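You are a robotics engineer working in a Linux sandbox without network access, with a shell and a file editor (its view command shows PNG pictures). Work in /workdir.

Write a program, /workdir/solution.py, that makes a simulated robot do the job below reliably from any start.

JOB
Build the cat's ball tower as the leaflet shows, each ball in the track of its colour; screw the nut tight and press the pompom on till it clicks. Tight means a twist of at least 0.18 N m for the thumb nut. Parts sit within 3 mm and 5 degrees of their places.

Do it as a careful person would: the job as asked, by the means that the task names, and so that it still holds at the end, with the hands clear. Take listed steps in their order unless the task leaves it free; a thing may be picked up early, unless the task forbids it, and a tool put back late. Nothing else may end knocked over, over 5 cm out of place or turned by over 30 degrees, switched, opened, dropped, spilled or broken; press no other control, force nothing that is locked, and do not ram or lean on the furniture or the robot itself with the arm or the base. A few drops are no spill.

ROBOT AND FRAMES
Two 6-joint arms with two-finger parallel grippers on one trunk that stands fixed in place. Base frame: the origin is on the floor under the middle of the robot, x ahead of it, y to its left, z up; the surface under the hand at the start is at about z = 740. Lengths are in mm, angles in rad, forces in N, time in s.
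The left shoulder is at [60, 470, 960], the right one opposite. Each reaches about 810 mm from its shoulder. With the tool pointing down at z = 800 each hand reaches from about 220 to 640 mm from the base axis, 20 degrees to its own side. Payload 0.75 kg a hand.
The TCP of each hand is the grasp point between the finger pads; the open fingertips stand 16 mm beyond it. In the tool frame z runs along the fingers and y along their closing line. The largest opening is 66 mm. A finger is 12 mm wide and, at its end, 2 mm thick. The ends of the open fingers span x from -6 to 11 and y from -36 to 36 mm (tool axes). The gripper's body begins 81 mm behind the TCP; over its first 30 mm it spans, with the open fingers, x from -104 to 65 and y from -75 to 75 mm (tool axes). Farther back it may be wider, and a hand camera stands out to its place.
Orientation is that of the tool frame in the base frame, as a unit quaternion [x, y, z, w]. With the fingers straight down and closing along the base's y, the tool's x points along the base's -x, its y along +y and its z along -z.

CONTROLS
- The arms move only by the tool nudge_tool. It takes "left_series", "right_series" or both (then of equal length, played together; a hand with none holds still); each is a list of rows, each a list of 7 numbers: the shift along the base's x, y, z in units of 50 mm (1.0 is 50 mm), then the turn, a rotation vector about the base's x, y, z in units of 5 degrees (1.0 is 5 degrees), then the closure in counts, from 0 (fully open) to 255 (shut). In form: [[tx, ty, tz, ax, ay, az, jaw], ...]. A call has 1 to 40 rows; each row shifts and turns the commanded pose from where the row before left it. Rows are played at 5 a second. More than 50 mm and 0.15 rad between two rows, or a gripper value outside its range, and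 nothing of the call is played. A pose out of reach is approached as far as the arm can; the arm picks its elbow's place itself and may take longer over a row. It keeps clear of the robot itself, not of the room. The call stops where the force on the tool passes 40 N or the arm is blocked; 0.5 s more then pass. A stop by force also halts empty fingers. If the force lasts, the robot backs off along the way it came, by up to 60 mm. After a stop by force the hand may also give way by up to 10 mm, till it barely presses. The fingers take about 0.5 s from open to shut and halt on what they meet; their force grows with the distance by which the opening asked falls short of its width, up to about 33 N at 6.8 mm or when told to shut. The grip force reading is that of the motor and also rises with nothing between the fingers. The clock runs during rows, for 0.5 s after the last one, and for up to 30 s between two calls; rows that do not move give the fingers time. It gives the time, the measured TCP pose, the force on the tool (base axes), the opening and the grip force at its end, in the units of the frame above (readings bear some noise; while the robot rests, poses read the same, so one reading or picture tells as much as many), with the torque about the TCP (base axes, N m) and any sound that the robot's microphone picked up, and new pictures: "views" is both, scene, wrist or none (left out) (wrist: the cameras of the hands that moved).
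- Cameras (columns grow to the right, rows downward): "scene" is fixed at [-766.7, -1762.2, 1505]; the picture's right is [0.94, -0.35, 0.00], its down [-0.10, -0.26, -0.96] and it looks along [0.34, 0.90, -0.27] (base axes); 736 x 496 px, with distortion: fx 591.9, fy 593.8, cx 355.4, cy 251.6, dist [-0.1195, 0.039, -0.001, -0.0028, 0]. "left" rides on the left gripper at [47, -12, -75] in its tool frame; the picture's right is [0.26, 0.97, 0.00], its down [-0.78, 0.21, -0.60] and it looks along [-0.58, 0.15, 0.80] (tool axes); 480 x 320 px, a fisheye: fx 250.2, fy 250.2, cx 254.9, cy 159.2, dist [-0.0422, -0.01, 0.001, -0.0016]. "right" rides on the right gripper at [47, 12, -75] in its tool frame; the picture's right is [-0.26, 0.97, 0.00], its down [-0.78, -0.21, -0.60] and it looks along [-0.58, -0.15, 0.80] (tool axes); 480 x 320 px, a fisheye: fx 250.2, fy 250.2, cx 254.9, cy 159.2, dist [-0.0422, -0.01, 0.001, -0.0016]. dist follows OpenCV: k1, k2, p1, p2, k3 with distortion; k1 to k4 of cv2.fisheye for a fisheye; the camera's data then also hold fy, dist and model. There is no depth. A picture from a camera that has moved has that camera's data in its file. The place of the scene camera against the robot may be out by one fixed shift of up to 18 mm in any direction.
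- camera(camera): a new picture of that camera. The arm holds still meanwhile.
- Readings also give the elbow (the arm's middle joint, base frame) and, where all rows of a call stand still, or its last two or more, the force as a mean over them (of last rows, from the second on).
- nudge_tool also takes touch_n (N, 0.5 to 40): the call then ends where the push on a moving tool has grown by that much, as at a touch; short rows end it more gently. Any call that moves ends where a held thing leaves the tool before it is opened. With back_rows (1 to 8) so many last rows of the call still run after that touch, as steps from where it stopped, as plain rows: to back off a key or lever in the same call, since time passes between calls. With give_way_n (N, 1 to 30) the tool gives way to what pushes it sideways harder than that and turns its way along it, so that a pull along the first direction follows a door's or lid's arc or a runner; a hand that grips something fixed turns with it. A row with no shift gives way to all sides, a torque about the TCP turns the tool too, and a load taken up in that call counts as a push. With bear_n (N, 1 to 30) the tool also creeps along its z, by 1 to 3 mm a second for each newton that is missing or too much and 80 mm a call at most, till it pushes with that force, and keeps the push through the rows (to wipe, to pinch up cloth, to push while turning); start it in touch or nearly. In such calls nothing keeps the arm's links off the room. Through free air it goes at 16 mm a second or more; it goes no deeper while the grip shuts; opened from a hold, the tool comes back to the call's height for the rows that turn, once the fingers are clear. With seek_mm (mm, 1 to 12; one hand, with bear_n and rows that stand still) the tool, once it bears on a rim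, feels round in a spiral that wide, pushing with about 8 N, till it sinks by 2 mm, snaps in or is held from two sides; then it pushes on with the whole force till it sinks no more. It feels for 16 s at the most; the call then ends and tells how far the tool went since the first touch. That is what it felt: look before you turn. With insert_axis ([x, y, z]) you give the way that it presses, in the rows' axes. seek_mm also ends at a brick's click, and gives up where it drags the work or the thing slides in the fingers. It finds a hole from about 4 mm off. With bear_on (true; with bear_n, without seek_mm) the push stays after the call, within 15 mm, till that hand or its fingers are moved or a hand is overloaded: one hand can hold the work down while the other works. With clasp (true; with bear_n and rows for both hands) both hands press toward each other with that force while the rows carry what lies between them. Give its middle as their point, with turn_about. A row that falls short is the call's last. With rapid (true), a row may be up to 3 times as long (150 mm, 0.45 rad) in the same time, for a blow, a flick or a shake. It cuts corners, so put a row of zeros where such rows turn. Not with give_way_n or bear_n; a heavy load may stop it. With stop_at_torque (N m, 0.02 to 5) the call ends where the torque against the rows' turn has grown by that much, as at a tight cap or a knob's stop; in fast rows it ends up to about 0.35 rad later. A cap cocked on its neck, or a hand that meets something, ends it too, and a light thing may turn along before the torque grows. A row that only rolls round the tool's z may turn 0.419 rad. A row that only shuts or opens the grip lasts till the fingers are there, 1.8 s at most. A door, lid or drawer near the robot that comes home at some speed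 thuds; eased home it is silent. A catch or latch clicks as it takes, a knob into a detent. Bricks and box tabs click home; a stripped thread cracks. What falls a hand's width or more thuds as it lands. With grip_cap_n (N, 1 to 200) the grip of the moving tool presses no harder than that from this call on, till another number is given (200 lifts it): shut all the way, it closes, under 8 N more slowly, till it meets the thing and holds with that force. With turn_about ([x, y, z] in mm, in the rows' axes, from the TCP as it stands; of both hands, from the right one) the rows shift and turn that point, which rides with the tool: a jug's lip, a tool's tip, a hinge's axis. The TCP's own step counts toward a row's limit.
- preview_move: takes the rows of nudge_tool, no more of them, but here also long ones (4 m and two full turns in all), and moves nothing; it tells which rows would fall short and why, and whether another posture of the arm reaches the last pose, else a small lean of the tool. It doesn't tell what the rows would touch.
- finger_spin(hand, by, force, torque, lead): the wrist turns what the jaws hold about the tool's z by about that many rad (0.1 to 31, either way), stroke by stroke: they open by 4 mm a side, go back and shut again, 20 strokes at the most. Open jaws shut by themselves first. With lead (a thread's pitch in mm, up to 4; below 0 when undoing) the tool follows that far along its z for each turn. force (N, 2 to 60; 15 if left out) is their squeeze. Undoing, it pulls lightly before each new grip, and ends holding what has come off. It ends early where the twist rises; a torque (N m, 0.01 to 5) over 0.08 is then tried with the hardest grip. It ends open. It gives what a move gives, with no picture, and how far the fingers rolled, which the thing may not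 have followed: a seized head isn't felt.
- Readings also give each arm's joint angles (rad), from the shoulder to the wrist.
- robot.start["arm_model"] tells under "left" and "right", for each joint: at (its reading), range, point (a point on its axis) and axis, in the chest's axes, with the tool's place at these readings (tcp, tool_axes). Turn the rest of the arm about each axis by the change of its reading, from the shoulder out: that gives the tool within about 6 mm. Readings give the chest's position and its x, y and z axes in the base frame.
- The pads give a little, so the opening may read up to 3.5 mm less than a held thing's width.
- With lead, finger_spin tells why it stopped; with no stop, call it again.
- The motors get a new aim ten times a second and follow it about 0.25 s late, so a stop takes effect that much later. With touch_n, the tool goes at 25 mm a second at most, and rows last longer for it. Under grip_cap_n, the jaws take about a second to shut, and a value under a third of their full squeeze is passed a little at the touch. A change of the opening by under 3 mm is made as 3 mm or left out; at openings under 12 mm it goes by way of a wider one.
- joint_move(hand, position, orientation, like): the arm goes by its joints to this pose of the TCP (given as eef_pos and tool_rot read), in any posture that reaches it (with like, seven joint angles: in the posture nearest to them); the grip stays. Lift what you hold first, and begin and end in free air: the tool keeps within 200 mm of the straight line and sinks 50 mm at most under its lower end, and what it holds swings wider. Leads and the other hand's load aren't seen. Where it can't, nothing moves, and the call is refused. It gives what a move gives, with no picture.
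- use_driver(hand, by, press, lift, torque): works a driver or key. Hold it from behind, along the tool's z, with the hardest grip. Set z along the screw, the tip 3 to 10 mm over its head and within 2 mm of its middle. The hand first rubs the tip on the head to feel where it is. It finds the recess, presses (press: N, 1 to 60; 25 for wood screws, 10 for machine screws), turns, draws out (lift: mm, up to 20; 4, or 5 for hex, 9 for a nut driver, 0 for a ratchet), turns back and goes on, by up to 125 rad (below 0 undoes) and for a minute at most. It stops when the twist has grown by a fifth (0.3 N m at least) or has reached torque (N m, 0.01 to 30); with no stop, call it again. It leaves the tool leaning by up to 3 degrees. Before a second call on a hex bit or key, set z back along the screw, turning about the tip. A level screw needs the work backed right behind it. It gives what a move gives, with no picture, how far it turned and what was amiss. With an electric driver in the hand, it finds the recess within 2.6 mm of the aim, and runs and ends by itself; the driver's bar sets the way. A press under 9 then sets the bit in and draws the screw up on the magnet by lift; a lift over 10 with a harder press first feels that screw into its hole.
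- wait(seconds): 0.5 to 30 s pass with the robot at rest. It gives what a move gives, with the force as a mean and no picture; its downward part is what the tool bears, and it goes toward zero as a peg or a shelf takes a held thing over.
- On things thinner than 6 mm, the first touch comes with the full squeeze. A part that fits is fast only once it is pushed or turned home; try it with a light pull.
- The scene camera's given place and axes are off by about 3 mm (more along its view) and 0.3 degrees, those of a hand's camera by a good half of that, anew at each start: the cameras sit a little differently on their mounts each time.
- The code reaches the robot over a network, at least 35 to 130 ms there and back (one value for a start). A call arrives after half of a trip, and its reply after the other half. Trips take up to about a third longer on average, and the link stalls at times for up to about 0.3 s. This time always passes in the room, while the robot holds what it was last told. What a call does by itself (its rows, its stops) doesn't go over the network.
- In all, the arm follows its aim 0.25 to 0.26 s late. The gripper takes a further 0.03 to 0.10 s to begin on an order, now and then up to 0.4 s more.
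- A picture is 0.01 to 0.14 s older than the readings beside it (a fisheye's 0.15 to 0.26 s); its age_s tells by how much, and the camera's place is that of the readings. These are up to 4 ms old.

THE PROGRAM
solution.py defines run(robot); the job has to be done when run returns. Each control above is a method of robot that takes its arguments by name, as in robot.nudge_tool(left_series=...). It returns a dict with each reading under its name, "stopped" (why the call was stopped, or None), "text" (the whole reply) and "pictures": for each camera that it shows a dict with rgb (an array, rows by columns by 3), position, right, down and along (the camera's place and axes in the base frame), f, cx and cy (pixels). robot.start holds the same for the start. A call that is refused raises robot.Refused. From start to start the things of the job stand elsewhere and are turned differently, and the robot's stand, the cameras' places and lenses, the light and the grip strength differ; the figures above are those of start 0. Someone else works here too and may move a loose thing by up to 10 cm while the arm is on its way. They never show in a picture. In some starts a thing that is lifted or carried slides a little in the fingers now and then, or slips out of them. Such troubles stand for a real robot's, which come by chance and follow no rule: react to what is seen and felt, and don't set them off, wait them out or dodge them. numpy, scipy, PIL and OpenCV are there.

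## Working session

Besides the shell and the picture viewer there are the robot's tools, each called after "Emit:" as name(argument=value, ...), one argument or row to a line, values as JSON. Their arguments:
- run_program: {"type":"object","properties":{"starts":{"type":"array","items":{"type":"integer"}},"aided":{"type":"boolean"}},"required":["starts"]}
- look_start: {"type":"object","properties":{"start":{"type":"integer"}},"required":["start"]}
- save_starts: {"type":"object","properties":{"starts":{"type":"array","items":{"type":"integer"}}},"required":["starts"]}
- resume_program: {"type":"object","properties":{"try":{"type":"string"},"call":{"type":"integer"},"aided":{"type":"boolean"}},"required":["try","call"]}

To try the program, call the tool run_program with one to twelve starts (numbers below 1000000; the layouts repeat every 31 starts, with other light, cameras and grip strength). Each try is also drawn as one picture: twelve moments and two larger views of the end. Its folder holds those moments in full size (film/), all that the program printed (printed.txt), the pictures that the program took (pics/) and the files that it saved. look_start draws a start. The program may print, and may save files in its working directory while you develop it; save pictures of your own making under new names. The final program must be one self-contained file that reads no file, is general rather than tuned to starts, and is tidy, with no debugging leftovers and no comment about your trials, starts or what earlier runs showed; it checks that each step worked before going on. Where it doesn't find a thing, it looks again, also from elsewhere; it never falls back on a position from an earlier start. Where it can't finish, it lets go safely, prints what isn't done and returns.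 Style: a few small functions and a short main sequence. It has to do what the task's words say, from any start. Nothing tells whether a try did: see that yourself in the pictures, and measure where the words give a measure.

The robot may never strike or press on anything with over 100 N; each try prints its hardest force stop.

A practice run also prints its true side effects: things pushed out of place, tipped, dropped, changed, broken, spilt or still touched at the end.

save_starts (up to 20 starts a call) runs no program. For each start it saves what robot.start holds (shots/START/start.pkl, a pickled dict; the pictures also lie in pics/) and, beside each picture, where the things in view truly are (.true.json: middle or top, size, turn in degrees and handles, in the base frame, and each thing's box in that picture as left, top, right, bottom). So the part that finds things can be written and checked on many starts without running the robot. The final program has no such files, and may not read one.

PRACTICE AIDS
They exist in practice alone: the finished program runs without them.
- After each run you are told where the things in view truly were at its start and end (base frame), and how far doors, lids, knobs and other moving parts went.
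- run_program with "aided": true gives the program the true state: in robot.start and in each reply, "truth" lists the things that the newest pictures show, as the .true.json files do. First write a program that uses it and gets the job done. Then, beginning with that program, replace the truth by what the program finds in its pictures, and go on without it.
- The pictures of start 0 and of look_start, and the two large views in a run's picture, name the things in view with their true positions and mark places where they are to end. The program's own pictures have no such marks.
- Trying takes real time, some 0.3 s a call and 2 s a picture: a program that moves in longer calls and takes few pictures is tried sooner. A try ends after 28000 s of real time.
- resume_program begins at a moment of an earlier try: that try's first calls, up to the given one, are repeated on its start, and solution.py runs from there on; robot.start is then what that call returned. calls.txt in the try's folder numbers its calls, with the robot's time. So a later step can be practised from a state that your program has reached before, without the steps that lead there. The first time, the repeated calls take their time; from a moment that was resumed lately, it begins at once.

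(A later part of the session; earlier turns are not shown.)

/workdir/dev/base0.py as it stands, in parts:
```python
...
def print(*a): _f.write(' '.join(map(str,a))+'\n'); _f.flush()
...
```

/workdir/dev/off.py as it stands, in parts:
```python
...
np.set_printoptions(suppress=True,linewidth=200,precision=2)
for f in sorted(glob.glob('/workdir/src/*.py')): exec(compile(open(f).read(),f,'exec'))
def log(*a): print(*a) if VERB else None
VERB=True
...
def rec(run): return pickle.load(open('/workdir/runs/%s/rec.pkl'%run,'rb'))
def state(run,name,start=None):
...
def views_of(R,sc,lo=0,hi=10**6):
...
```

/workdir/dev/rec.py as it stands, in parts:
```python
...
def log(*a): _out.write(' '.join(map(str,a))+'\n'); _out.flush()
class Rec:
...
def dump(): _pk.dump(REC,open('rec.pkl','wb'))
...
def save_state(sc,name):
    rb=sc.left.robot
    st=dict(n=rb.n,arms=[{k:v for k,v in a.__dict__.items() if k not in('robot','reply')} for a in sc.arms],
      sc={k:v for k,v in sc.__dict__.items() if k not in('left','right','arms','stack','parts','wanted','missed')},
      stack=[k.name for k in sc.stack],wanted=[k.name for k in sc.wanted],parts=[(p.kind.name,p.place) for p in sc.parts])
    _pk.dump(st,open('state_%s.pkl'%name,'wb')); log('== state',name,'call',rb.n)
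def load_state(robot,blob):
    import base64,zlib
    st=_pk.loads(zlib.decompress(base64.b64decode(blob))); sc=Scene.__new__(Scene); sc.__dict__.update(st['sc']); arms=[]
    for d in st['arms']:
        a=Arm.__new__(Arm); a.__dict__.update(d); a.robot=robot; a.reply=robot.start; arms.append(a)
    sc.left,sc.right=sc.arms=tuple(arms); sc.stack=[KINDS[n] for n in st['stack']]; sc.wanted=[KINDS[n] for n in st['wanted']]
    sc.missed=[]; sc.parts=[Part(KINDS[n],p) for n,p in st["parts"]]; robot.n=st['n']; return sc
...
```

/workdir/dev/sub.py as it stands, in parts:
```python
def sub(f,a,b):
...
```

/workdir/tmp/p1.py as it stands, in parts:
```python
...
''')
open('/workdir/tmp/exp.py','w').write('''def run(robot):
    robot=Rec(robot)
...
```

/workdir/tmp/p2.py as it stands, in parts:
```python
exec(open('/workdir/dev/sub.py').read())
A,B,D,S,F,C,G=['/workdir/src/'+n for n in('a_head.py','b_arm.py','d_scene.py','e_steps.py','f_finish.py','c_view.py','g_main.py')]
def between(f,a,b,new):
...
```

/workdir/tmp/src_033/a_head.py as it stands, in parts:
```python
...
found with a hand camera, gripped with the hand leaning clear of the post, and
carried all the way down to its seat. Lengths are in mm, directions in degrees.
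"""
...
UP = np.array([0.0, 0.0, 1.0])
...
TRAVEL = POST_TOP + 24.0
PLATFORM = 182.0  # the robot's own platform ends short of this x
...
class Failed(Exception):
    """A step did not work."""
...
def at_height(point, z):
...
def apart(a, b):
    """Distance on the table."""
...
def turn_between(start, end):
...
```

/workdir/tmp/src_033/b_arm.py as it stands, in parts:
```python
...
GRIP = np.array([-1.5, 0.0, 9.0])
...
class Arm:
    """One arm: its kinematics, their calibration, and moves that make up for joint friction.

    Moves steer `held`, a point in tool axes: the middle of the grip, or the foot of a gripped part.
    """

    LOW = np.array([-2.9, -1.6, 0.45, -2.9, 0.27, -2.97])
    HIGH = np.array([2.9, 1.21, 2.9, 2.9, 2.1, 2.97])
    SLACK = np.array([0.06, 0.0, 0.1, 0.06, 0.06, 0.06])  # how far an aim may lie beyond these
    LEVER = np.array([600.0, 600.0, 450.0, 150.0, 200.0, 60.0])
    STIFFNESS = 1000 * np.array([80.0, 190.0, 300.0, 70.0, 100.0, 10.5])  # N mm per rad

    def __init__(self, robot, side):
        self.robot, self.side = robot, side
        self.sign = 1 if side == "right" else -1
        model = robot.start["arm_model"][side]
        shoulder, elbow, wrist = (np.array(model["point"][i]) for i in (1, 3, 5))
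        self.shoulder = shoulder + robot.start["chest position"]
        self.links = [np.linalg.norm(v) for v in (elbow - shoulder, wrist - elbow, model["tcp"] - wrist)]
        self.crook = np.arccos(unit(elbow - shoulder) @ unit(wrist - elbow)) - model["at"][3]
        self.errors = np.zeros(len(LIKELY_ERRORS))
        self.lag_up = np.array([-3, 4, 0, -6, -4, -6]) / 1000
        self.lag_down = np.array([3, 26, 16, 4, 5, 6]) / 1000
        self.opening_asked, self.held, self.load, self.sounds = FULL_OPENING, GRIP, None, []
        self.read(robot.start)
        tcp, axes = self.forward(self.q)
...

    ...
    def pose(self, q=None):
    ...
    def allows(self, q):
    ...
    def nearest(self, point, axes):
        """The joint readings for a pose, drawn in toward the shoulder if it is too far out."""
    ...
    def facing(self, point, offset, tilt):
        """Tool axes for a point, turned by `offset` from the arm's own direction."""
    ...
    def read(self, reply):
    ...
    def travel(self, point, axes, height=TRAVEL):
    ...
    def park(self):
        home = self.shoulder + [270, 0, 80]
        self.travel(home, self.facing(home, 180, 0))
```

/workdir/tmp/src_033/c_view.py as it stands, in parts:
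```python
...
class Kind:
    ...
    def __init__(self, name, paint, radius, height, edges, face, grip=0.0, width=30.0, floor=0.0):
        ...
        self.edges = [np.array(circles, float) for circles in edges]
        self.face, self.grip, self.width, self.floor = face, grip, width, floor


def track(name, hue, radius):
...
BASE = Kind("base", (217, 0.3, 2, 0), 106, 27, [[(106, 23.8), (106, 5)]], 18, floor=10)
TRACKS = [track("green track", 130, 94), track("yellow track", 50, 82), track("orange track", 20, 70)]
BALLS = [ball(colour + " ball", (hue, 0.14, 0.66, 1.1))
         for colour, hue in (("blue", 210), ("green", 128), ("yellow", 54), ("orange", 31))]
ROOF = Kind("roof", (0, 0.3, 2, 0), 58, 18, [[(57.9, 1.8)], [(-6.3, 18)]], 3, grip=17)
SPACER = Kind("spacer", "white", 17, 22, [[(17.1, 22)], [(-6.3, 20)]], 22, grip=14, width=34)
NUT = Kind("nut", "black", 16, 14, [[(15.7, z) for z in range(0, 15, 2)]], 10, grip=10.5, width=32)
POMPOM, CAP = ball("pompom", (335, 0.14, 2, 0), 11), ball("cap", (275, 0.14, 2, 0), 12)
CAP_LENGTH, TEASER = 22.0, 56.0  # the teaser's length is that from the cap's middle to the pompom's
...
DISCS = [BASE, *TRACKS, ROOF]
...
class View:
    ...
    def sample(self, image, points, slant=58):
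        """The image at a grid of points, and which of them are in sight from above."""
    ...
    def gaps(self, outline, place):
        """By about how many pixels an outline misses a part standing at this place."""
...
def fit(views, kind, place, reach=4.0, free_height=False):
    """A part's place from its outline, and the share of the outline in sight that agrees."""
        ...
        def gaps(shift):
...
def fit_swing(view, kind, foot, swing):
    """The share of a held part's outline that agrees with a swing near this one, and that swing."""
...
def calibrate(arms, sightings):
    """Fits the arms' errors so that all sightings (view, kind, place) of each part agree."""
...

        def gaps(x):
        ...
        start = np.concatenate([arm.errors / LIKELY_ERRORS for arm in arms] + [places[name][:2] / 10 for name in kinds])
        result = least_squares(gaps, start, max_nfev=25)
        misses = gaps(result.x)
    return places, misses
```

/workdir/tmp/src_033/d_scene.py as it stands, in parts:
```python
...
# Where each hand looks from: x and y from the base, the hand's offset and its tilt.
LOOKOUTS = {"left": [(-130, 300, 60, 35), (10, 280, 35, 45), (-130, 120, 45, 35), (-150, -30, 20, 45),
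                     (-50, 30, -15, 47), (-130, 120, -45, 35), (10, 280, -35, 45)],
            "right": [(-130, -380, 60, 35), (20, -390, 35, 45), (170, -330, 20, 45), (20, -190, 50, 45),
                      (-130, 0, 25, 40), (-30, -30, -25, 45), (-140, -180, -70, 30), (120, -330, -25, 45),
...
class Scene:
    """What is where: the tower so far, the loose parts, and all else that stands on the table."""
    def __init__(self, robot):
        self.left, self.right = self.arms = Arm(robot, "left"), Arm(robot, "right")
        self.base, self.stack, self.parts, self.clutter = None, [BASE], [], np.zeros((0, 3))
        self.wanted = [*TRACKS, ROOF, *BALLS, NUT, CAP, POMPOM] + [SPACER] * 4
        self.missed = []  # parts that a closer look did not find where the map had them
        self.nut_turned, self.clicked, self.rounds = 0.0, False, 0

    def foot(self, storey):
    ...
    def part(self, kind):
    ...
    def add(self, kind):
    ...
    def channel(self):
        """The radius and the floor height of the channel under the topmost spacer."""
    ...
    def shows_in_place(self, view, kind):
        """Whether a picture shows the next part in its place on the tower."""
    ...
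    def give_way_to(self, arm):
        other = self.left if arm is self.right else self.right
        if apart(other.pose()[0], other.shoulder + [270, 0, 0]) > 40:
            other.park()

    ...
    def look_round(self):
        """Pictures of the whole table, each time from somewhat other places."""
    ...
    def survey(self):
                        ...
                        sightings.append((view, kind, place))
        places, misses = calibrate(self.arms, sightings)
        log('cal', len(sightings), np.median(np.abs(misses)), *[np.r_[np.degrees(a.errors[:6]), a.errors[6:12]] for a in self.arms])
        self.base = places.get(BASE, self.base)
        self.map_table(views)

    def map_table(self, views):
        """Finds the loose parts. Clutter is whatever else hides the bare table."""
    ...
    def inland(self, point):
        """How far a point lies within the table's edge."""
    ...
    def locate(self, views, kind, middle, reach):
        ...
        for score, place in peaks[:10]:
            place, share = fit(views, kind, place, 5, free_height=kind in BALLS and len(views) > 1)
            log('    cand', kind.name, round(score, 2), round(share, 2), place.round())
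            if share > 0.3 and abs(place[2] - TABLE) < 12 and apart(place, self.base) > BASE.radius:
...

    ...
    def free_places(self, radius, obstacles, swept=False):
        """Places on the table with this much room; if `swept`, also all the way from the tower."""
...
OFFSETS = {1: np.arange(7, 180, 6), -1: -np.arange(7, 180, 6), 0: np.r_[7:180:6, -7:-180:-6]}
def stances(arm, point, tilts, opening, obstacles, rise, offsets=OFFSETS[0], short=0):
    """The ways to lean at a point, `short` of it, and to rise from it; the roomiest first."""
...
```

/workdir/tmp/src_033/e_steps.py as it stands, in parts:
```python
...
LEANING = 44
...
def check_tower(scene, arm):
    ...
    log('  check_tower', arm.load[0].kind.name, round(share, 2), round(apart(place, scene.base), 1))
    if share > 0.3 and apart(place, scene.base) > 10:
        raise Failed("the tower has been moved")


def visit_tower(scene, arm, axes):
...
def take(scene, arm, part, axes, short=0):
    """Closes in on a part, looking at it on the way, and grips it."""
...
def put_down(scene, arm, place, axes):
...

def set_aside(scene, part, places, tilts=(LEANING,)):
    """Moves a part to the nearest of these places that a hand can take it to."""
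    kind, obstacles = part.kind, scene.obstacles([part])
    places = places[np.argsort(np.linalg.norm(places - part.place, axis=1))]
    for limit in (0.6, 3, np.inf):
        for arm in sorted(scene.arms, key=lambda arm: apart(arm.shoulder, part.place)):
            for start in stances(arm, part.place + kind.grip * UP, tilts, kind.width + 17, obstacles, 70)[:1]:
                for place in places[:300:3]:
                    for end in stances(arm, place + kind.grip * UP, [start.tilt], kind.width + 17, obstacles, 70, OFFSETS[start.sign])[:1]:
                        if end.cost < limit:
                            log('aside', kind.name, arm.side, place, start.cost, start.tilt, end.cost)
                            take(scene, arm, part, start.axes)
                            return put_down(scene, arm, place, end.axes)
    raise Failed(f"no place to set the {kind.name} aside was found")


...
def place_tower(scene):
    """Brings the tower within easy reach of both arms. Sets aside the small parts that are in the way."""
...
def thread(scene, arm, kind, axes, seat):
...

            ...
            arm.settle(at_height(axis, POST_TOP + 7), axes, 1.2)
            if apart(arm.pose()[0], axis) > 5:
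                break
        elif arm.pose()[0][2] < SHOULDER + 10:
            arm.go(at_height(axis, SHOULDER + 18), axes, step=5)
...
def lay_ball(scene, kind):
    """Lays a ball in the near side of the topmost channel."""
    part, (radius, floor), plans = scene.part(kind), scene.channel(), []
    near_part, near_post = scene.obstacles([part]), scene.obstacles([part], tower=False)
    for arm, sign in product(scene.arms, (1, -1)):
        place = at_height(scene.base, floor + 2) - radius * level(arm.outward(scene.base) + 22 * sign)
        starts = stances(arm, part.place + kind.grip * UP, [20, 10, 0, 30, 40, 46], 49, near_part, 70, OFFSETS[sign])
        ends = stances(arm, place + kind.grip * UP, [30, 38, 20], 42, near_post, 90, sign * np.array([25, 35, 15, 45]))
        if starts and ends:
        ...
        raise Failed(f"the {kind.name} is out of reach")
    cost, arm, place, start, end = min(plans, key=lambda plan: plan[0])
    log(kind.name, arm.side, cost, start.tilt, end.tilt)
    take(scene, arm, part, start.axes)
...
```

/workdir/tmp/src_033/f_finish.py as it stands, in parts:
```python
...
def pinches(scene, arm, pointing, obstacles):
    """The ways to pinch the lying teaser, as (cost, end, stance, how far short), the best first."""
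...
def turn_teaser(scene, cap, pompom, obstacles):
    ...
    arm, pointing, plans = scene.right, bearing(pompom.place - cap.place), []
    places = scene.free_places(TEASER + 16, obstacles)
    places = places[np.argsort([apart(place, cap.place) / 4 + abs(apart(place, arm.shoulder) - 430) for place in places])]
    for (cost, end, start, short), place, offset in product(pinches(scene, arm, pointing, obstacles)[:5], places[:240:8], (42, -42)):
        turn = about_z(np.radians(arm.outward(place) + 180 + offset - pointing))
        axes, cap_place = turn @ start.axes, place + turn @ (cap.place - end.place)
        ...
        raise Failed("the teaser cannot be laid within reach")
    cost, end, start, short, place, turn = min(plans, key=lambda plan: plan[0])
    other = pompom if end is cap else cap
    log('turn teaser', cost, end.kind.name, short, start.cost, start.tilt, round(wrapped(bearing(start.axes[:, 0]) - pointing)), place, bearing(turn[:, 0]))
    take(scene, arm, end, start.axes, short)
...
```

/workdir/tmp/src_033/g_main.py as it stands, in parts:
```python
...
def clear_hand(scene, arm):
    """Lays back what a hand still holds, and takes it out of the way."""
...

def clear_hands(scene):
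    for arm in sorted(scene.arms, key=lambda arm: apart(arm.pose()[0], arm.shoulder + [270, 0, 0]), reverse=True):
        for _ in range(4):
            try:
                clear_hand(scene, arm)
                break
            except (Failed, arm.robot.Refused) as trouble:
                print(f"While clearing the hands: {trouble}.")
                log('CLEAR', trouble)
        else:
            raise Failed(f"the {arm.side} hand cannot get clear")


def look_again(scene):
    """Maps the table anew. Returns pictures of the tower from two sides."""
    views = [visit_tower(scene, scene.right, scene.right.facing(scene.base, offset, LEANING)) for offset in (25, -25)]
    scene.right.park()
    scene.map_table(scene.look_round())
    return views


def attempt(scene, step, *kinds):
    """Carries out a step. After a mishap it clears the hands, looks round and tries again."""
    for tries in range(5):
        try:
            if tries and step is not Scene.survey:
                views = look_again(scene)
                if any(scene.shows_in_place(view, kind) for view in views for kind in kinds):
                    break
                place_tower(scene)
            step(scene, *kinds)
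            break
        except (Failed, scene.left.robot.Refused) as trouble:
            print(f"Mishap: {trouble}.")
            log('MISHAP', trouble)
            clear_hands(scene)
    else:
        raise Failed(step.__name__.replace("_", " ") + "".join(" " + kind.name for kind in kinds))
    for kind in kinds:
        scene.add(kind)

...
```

```bash
cd /workdir; cat > tmp/ed.py <<'EOF'
exec(open('/workdir/dev/sub.py').read())
A,B,C,D,E,F,G=('/workdir/src/'+n for n in('a_head.py','b_arm.py','c_view.py','d_scene.py','e_steps.py','f_finish.py','g_main.py'))
sub(B,"2.9, 2.9, 2.1, 2.97])","2.9, 2.9, 2.06, 2.97])")
sub(E,"apart(place, scene.base) > 10:","apart(place, scene.base) > 16:")
sub(E,'''            if apart(arm.pose()[0], axis) > 5:
                break
''','''            if apart(arm.pose()[0], axis) > 4:
                continue
''')
sub(D,'''            place, share = fit(views, kind, place, 5, free_height=kind in BALLS and len(views) > 1)
''','''            fits = [fit(views, kind, place, width, free_height=kind in BALLS and len(views) > 1)
                    for width in ((5, 24) if kind in DISCS else (5,))]
            place, share = max(fits, key=lambda fitted: fitted[1])
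''')
sub(C,'''        result = least_squares(gaps, start, max_nfev=25)
        misses = gaps(result.x)
    return places, misses
''','''        gaps(least_squares(gaps, start, max_nfev=25).x)  # leaves the best fit in the arms and the places
    return places
''')
sub(D,'''        places, misses = calibrate(self.arms, sightings)
        log('cal', len(sightings), np.median(np.abs(misses)), *[''','''        if len(sightings) < 10 or not any(kind is BASE for _, kind, _ in sightings):
            raise Failed("too little of the tower's parts was seen")
        self.base = calibrate(self.arms, sightings)[BASE]
        log('cal', len(sightings), *[''')
sub(D,"        self.base = places.get(BASE, self.base)\n","")
sub(E,"    cost, arm, place, start, end = min(plans, key=lambda plan: plan[0])\n    log(kind.name, arm.side, cost, start.tilt, end.tilt)","    _, arm, place, start, end = min(plans, key=lambda plan: plan[0])\n    log(kind.name, arm.side, _, start.tilt, end.tilt)")
sub(F,"    cost, end, start, short, place, turn = min(plans","    _, end, start, short, place, turn = min(plans")
sub(F,"log('turn teaser', cost,","log('turn teaser', _,")
sub(D,"        self.nut_turned, self.clicked, self.rounds = 0.0, False, 0\n","        self.outline, self.nut_turned, self.clicked, self.rounds = None, 0.0, False, 0\n")
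s=open(G).read(); a=s.index('def clear_hands')
s=s[:a]+'''def clear_hands(scene):
    """Clears both hands, first the one that is farther from its resting place. Tells whether it could."""
    for arm in sorted(scene.arms, key=lambda arm: apart(arm.pose()[0], arm.home), reverse=True):
        for _ in range(4):
            try:
                clear_hand(scene, arm)
                break
            except (Failed, scene.refused) as trouble:
                print(f"While clearing the {arm.side} hand: {trouble}.")
                log('CLEAR', trouble)
        else:
            return False
    return True


def look_again(scene, kinds):
    """Finds the tower and maps the table anew. Tells whether the step's part is in its place after all."""
    views = [visit_tower(scene, scene.right, scene.right.facing(scene.base, offset, LEANING)) for offset in (25, -25)]
    scene.right.park()
    scene.map_table(scene.look_round())
    return any(scene.shows_in_place(view, kind) for view in views for kind in kinds)


def attempt(scene, step, *kinds):
    """Carries out a step, and tells whether it worked. After a mishap it looks round and tries again."""
    for tries in range(6):
        try:
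            if not tries or step is Scene.survey:
                step(scene, *kinds)
            elif not look_again(scene, kinds):
                place_tower(scene)
                step(scene, *kinds)
        except (Failed, scene.refused) as trouble:
            print(f"Mishap: {trouble}.")
            log('MISHAP', trouble)
            if not clear_hands(scene):
                break
        else:
            for kind in kinds:
                scene.add(kind)
            return True
    return False


def run(robot):
    steps = [(Scene.survey,), (place_tower,)]
    for ball_kind, cover in zip(BALLS, [*TRACKS, ROOF]):
        steps += [(stack, SPACER), (lay_ball, ball_kind), (stack, cover)]
    steps += [(stack, NUT), (screw_nut,), (fit_teaser,)]
    scene = Scene(robot)
    while steps and attempt(scene, *steps[0]):
        steps.pop(0)
        save_state(scene, {16: 'survey', 3: 'roof', 2: 'nut', 1: 'tight'}.get(len(steps)))
    undone = [" ".join([step.__name__.replace("_", " "), *(kind.name for kind in kinds)]) for step, *kinds in steps]
    if not clear_hands(scene):
        undone.append("clear the hands")
    print("Not done: " + ", ".join(undone) + "." if undone else "The tower is built.")
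    log('FAILED' if undone else 'DONE', *undone[:1])
'''
open(G,'w').write(s)
sub(B,'''        home = self.shoulder + [270, 0, 80]
        self.travel(home, self.facing(home, 180, 0))''','''        self.travel(self.home, self.facing(self.home, 180, 0))''')
sub(B,'''        self.links = [''','''        self.home = self.shoulder + [270, 0, 80]
        self.links = [''')
sub(D,"apart(other.pose()[0], other.shoulder + [270, 0, 0]) > 40","apart(other.pose()[0], other.home) > 40")
sub(D,'''        self.base, self.stack, self.parts''','''        self.refused = robot.Refused
        self.base, self.stack, self.parts''')
sub('/workdir/dev/rec.py',"    rb=sc.left.robot\n","    if not name: return\n    rb=sc.left.robot\n")
sub('/workdir/dev/rec.py',"'wanted','missed')","'wanted','missed','refused')")
sub('/workdir/dev/rec.py',"a.robot=robot; a.reply=robot.start;","a.robot=robot; a.reply=robot.start; a.home=a.shoulder+[270,0,80]; sc.refused=robot.Refused;")
open('/workdir/tmp/exp.py','w').write('''_run=run
def run(robot):
    try: _run(Rec(robot))
    finally: dump()
''')
EOF
python tmp/ed.py
cat > dev/final.py <<'EOF'
# writes the final solution.py: src without the development lines
import glob,re,ast
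s=''.join(open(f).read() for f in sorted(glob.glob('/workdir/src/*.py')))
s=''.join(l for l in s.splitlines(True) if not re.match(r'\s*(log|save_state)\(',l))
s=re.sub(r'\n{4,}','\n\n\n',s); ast.parse(s)
assert not re.search(r'\blog\(|truth|\btr\(',s)
open('/workdir/solution.py','w').write(s); print(len(s.splitlines()),'lines; longest',max(map(len,s.splitlines())))
EOF
python dev/final.py; python -m pyflakes solution.py 2>&1 | head; awk 'length>120{print FILENAME": "FNR": "length}' solution.py | wc -l; python dev/reg.py '033_start*' | head -5
```

```text
1427 lines; longest 139
python3.13: No module named pyflakes
11
missed [('033_start23', ['spacer'])]
green track lowest [(0.83, 0.86), (0.84, 0.81), (0.85, 0.87)] least share 0.75 false [0, 0, 0]
yellow track lowest [(0.97, 0.92), (0.98, 0.85), (0.99, 0.84)] least share 0.84 false [0, 0, 0]
orange track lowest [(0.92, 0.92), (0.94, 0.86), (0.95, 0.9)] least share 0.83 false [0.13, 0, 0]
blue ball lowest [(0.77, 0.91), (0.8, 0.98), (0.81, 0.99)] least share 0.91 false [0.26, 0, 0]
```

```bash
cd /workdir; for s in 23 5; do python - <<EOF
exec(open('/workdir/dev/off.py').read())
R=rec('033_start$s'); seen={}
for i,(n,kw,r) in enumerate(R):
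    for t in r.get('truth') or []:
        if t['name']=='tower spacer' and t['centre'][2]<753: seen.setdefault((round(t['centre'][0]/8)*8,round(t['centre'][1]/8)*8),[]).append(i)
print({k:(v[0],v[-1]) for k,v in seen.items()})
EOF
grep 'cand spacer\|MISHAP' runs/033_start$s/out.txt | head -9 | cut -c1-60 | tr '\n' ';'; echo; done; awk 'length>120{print FNR": "$0}' solution.py
```

```text
{(296, 392): (0, 287), (368, 288): (0, 58), (560, -184): (0, 382), (576, 112): (0, 147), (568, 112): (148, 149), (304, 392): (288, 289)}
    cand spacer 0.98 0.99 [363. 286. 740.];    cand spacer 0.89 0.97 [571. 116. 740.];    cand spacer 0.8 0.98 [ 560. -186.  740.];    cand spacer 0.33 0.44 [ 358. -605.  740.];MISHAP the spacer is no longer where it was;    cand spacer 0.95 0.97 [299. 389. 740.];    cand spacer 0.94 0.96 [ 560. -186.  740.];    cand spacer 0.36 0.58 [ 813. -626.  740.];    cand spacer 0.31 0.46 [ 358. -605.  740.];
{(384, 224): (0, 345), (384, 280): (0, 160), (504, 72): (0, 45), (608, 56): (0, 427), (480, 48): (46, 112), (448, 296): (115, 258), (608, 64): (428, 429)}
    cand spacer 0.89 0.96 [504.  69. 740.];    cand spacer 0.87 0.98 [385. 221. 740.];    cand spacer 0.86 1.0 [608.  58. 740.];    cand spacer 0.61 0.95 [386. 282. 740.];    cand spacer 0.32 0.37 [ 411. -656.  740.];MISHAP the spacer is no longer where it was;    cand spacer 0.89 0.98 [608.  59. 740.];    cand spacer 0.84 0.98 [484.  46. 740.];    cand spacer 0.84 0.98 [385. 221. 740.];
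273:             if max(np.linalg.norm((now - point) * [1, 1, 0.7]), 50 * np.linalg.norm(turn_between(now_axes, axes))) < within:
392:         return tcp + axes @ GRIP + swung @ (position + errors[9:12] - GRIP), swung @ cv2.Rodrigues(errors[12:])[0] @ turn
730:         pairs = [([cap], [pompom]) for cap in found[CAP] for pompom in found[POMPOM] if abs(apart(cap, pompom) - TEASER) < 12]
775:         places = places[(places[:, 0] > PLATFORM + radius) & [self.inland(place) > 0.6 * radius + 15 for place in places]]
891:     share, swing = max(fit_swing(view, kind, foot, guess) for guess in (0, 9, -9, 18, -18)) if len(kind.edges) > 1 else (0, 0)
964:                     for end in stances(arm, place + kind.grip * UP, [start.tilt], kind.width + 17, obstacles, 70, OFFSETS[start.sign])[:1]:
1131:             plans.append((starts[0].cost + ends[0].cost + apart(part.place, arm.shoulder) / 1000, arm, place, starts[0], ends[0]))
1249:         for stance in stances(arm, end.place + kind.grip * UP, [30, LEANING, 15], kind.width + 17, obstacles, 45, offsets, short):
1259:     places = places[np.argsort([apart(place, cap.place) / 4 + abs(apart(place, arm.shoulder) - 430) for place in places])]
1260:     for (cost, end, start, short), place, offset in product(pinches(scene, arm, pointing, obstacles)[:5], places[:240:8], (42, -42)):
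1267:             plans.append((cost + ends[0].cost + grips[0].cost + apart(place, end.place) / 500, end, start, short, place, turn))
```

```bash
cd /workdir; cat > tmp/t4.py <<'EOF'
exec(open('/workdir/dev/off.py').read()); VERB=False
import copy
run='033_start23'; R=rec(run); sc=state(run,'survey'); V=views_of(R,sc,0,45)[-16:]
def cover(V):
    xs=np.arange(220,800,80); ys=np.arange(620,-700,-40)
    P=np.array([[[x,y,750.] for y in ys] for x in xs]); c=sum(v.sample(v.value,P)[1].astype(int) for v in V)
    print('    ',' '.join('%d'%(abs(y)//100) for y in ys))
    for x,row,pr in zip(xs,c,P): print(x,'',' '.join(('%d'%min(k,9) if sc.inland(p)>-30 else '.') for k,p in zip(row,pr)))
cover(V)
def fake(a,x,y,o,t):
    v=copy.copy(next(v for v in V if v.arm is a)); p=at_height(sc.base+[x,y,0],TRAVEL+12); a.held=GRIP; v.q=a.nearest(p,a.facing(p,o,t)); print(a.allows(v.q),v.q); return v
cover(V+[fake(sc.left,-90,450,-100,20),fake(sc.left,-20,430,40,40),fake(sc.right,-90,-520,100,20)])
EOF
python tmp/t4.py
```

```text
     6 5 5 5 4 4 3 3 3 2 2 1 1 1 0 0 0 0 1 1 1 2 2 3 3 3 4 4 5 5 5 6 6
220  . . . . . . . . . . . . . . . . . . . . . . . . . . . . . . . . .
300  . . . . . . 0 2 5 5 6 5 7 7 8 9 9 9 8 7 6 8 5 5 6 7 6 6 4 3 2 1 1
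380  . . . . . 2 3 3 4 4 7 7 8 6 8 9 9 8 9 9 9 9 9 9 9 9 8 6 4 3 2 3 3
460  . . . . 2 4 5 5 6 5 4 5 5 6 8 7 7 8 9 9 8 8 9 9 9 9 7 5 3 3 2 1 1
540  . . . 1 1 1 3 3 4 5 5 6 7 7 9 9 8 8 9 7 8 8 9 8 8 8 7 5 3 2 1 1 1
620  . . . 1 1 2 2 2 3 3 4 6 8 7 8 9 9 9 9 6 5 7 5 5 6 5 4 3 1 1 1 1 1
700  . . . 1 1 1 2 2 2 4 4 5 7 8 8 9 9 9 8 7 5 6 6 5 6 6 4 4 3 2 2 1 1
780  . . . . 0 0 0 0 3 3 4 3 3 4 5 5 6 5 6 6 5 4 4 5 5 3 3 3 3 3 2 1 1
True [-0.03  0.03  1.76  0.3   1.48  1.08]
True [ 0.46 -0.06  1.98 -0.76  0.91 -1.87]
True [-0.42  0.04  1.75  0.32  1.48  1.14]
     6 5 5 5 4 4 3 3 3 2 2 1 1 1 0 0 0 0 1 1 1 2 2 3 3 3 4 4 5 5 5 6 6
220  . . . . . . . . . . . . . . . . . . . . . . . . . . . . . . . . .
300  . . . . . . 2 4 7 6 7 5 7 7 8 9 9 9 8 7 6 8 5 5 6 8 7 7 5 4 3 2 2
380  . . . . . 4 5 5 6 5 8 8 9 7 8 9 9 8 9 9 9 9 9 9 9 9 9 7 5 4 3 4 4
460  . . . . 4 6 7 7 8 6 5 5 5 6 8 7 7 8 9 9 8 8 9 9 9 9 7 6 4 4 3 2 2
540  . . . 2 2 2 5 5 6 6 5 6 7 7 9 9 8 8 9 7 8 8 9 8 8 8 7 6 4 3 1 1 1
620  . . . 2 2 3 3 4 5 4 5 6 8 7 8 9 9 9 9 6 5 7 5 5 6 5 4 4 2 2 2 1 1
700  . . . 2 2 2 3 4 4 6 5 6 8 8 8 9 9 9 8 7 5 6 6 5 6 6 4 5 4 3 3 1 1
780  . . . . 1 1 1 1 5 4 5 4 4 5 6 6 6 5 6 6 5 4 4 5 5 3 3 3 3 3 3 1 1
```

```bash
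cd /workdir; cat > tmp/ed.py <<'EOF'
exec(open('/workdir/dev/sub.py').read())
A,B,C,D,E,F,G=('/workdir/src/'+n for n in('a_head.py','b_arm.py','c_view.py','d_scene.py','e_steps.py','f_finish.py','g_main.py'))
sub(D,'''LOOKOUTS = {"left": [(-130, 300, 60, 35), (10, 280, 35, 45), (-130, 120, 45, 35), (-150, -30, 20, 45),
                     (-50, 30, -15, 47), (-130, 120, -45, 35), (10, 280, -35, 45)],
''','''LOOKOUTS = {"left": [(-130, 300, 60, 35), (-20, 430, 40, 40), (10, 280, 35, 45), (-130, 120, 45, 35),
                     (-150, -30, 20, 45), (-50, 30, -15, 47), (-130, 120, -45, 35), (10, 280, -35, 45),
                     (-90, 450, -100, 20)],
''')
sub(B,'''            if max(np.linalg.norm((now - point) * [1, 1, 0.7]), 50 * np.linalg.norm(turn_between(now_axes, axes))) < within:
''','''            off, askew = np.linalg.norm((now - point) * [1, 1, 0.7]), np.linalg.norm(turn_between(now_axes, axes))
            if max(off, 50 * askew) < within:
''')
sub(C,'''        return tcp + axes @ GRIP + swung @ (position + errors[9:12] - GRIP), swung @ cv2.Rodrigues(errors[12:])[0] @ turn
''','''        place = tcp + axes @ GRIP + swung @ (position + errors[9:12] - GRIP)
        return place, swung @ cv2.Rodrigues(errors[12:])[0] @ turn
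''')
sub(D,'''        pairs = [([cap], [pompom]) for cap in found[CAP] for pompom in found[POMPOM] if abs(apart(cap, pompom) - TEASER) < 12]
''','''        pairs = [([cap], [pompom]) for cap, pompom in product(found[CAP], found[POMPOM])
                 if abs(apart(cap, pompom) - TEASER) < 12]
''')
sub(D,'''        places = places[(places[:, 0] > PLATFORM + radius) & [self.inland(place) > 0.6 * radius + 15 for place in places]]
''','''        places = places[[place[0] > PLATFORM + radius and self.inland(place) > 0.6 * radius + 15 for place in places]]
''')
sub(E,'''    share, swing = max(fit_swing(view, kind, foot, guess) for guess in (0, 9, -9, 18, -18)) if len(kind.edges) > 1 else (0, 0)
''','''    guesses = (0, 9, -9, 18, -18) if len(kind.edges) > 1 else ()
    share, swing = max((fit_swing(view, kind, foot, guess) for guess in guesses), default=(0, 0))
''')
sub(E,'''def set_aside(scene, part, places, tilts=(LEANING,)):
    """Moves a part to the nearest of these places that a hand can take it to."""
    kind, obstacles = part.kind, scene.obstacles([part])
    places = places[np.argsort(np.linalg.norm(places - part.place, axis=1))]
    for limit in (0.6, 3, np.inf):
        for arm in sorted(scene.arms, key=lambda arm: apart(arm.shoulder, part.place)):
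            for start in stances(arm, part.place + kind.grip * UP, tilts, kind.width + 17, obstacles, 70)[:1]:
                for place in places[:300:3]:
                    for end in stances(arm, place + kind.grip * UP, [start.tilt], kind.width + 17, obstacles, 70, OFFSETS[start.sign])[:1]:
                        if end.cost < limit:
                            log('aside', kind.name, arm.side, place, start.cost, start.tilt, end.cost)
                            take(scene, arm, part, start.axes)
                            return put_down(scene, arm, place, end.axes)
    raise Failed(f"no place to set the {kind.name} aside was found")
''','''def set_aside(scene, part, places):
    """Moves a part to the nearest of these places that a hand can take it to."""
    lift, opening, obstacles = part.kind.grip * UP, part.kind.opening, scene.obstacles([part])
    places = places[np.argsort(np.linalg.norm(places - part.place, axis=1))]
    arms = sorted(scene.arms, key=lambda arm: apart(arm.shoulder, part.place))
    for limit, arm in product((0.6, 3, np.inf), arms):
        starts = stances(arm, part.place + lift, [LEANING], opening, obstacles, 70)
        for start, place in product(starts[:1], places[:300:3]):
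            ends = stances(arm, place + lift, [LEANING], opening, obstacles, 70, OFFSETS[start.sign])
            if ends and ends[0].cost < limit:
                log('aside', part.kind.name, arm.side, place, start.cost, start.tilt, ends[0].cost)
                take(scene, arm, part, start.axes)
                put_down(scene, arm, place, ends[0].axes)
                return
    raise Failed(f"no place to set the {part.kind.name} aside was found")
''')
sub(C,'''        self.face, self.grip, self.width, self.floor = face, grip, width, floor
''','''        self.face, self.grip, self.width, self.floor = face, grip, width, floor
        self.opening = width + 17
''')
sub(E,'''            plans.append((starts[0].cost + ends[0].cost + apart(part.place, arm.shoulder) / 1000, arm, place, starts[0], ends[0]))
''','''            cost = starts[0].cost + ends[0].cost + apart(part.place, arm.shoulder) / 1000
            plans.append((cost, arm, place, starts[0], ends[0]))
''')
sub(E,"        starts = stances(arm, part.place + kind.grip * UP, [20, 10, 0, 30, 40, 46], 49, near_part, 70, OFFSETS[sign])\n        ends = stances(arm, place + kind.grip * UP, [30,",
      "        starts = stances(arm, part.place + lift, [20, 10, 0, 30, 40, 46], kind.opening, near_part, 70, OFFSETS[sign])\n        ends = stances(arm, place + lift, [30,")
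sub(E,"    part, (radius, floor), plans = scene.part(kind), scene.channel(), []\n","    part, (radius, floor), lift, plans = scene.part(kind), scene.channel(), kind.grip * UP, []\n")
sub(F,'''        for stance in stances(arm, end.place + kind.grip * UP, [30, LEANING, 15], kind.width + 17, obstacles, 45, offsets, short):
''','''        middle = end.place + kind.grip * UP
        for stance in stances(arm, middle, [30, LEANING, 15], kind.opening, obstacles, 45, offsets, short):
''')
sub(F,'''    places = scene.free_places(TEASER + 16, obstacles)
    places = places[np.argsort([apart(place, cap.place) / 4 + abs(apart(place, arm.shoulder) - 430) for place in places])]
    for (cost, end, start, short), place, offset in product(pinches(scene, arm, pointing, obstacles)[:5], places[:240:8], (42, -42)):
''','''    places = sorted(scene.free_places(TEASER + 16, obstacles),
                    key=lambda place: apart(place, cap.place) / 4 + abs(apart(place, arm.shoulder) - 430))
    choices = product(pinches(scene, arm, pointing, obstacles)[:5], places[:240:8], (42, -42))
    for (cost, end, start, short), place, offset in choices:
''')
sub(F,'''            plans.append((cost + ends[0].cost + grips[0].cost + apart(place, end.place) / 500, end, start, short, place, turn))
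''','''            cost += ends[0].cost + grips[0].cost + apart(place, end.place) / 500
            plans.append((cost, end, start, short, place, turn))
''')
import re
for f in (E,F):
    s=open(f).read(); s=re.sub(r'(\w+)\.width \+ 17',r'\1.opening',s); open(f,'w').write(s)
sub(A,"Lengths are in mm, directions in degrees.","Lengths are in mm, directions in degrees.")
EOF
python tmp/ed.py; sed -i 's/\[-16:\]/[-(16 if int(run[:3])<34 else 18):]/' dev/reg.py; python dev/final.py; awk 'length>120{print FNR": "$0}' solution.py; python - <<'EOF'
import ast,re
s=open('/workdir/solution.py').read(); t=ast.parse(s)
for n in ast.walk(t):
    names=[]
    if isinstance(n,(ast.FunctionDef,ast.ClassDef)): names=[n.name]
    if isinstance(n,ast.Assign) and n in t.body: names=[x.id for g in n.targets for x in ast.walk(g) if isinstance(x,ast.Name)]
    if isinstance(n,ast.ImportFrom): names=[a.name for a in n.names]
    for k in names:
        if len(re.findall(r'\b%s\b'%k,s))<2: print('unused',k)
    if isinstance(n,ast.FunctionDef):
        st={x.id for x in ast.walk(n) if isinstance(x,ast.Name) and isinstance(x.ctx,ast.Store)}|{a.arg for a in n.args.args}
        ld={x.id for x in ast.walk(n) if isinstance(x,ast.Name) and isinstance(x.ctx,ast.Load)}
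        if st-ld-{'_','self'}: print('unused local',n.name,st-ld-{'_','self'})
EOF
```

```text
1438 lines; longest 120
unused run
```

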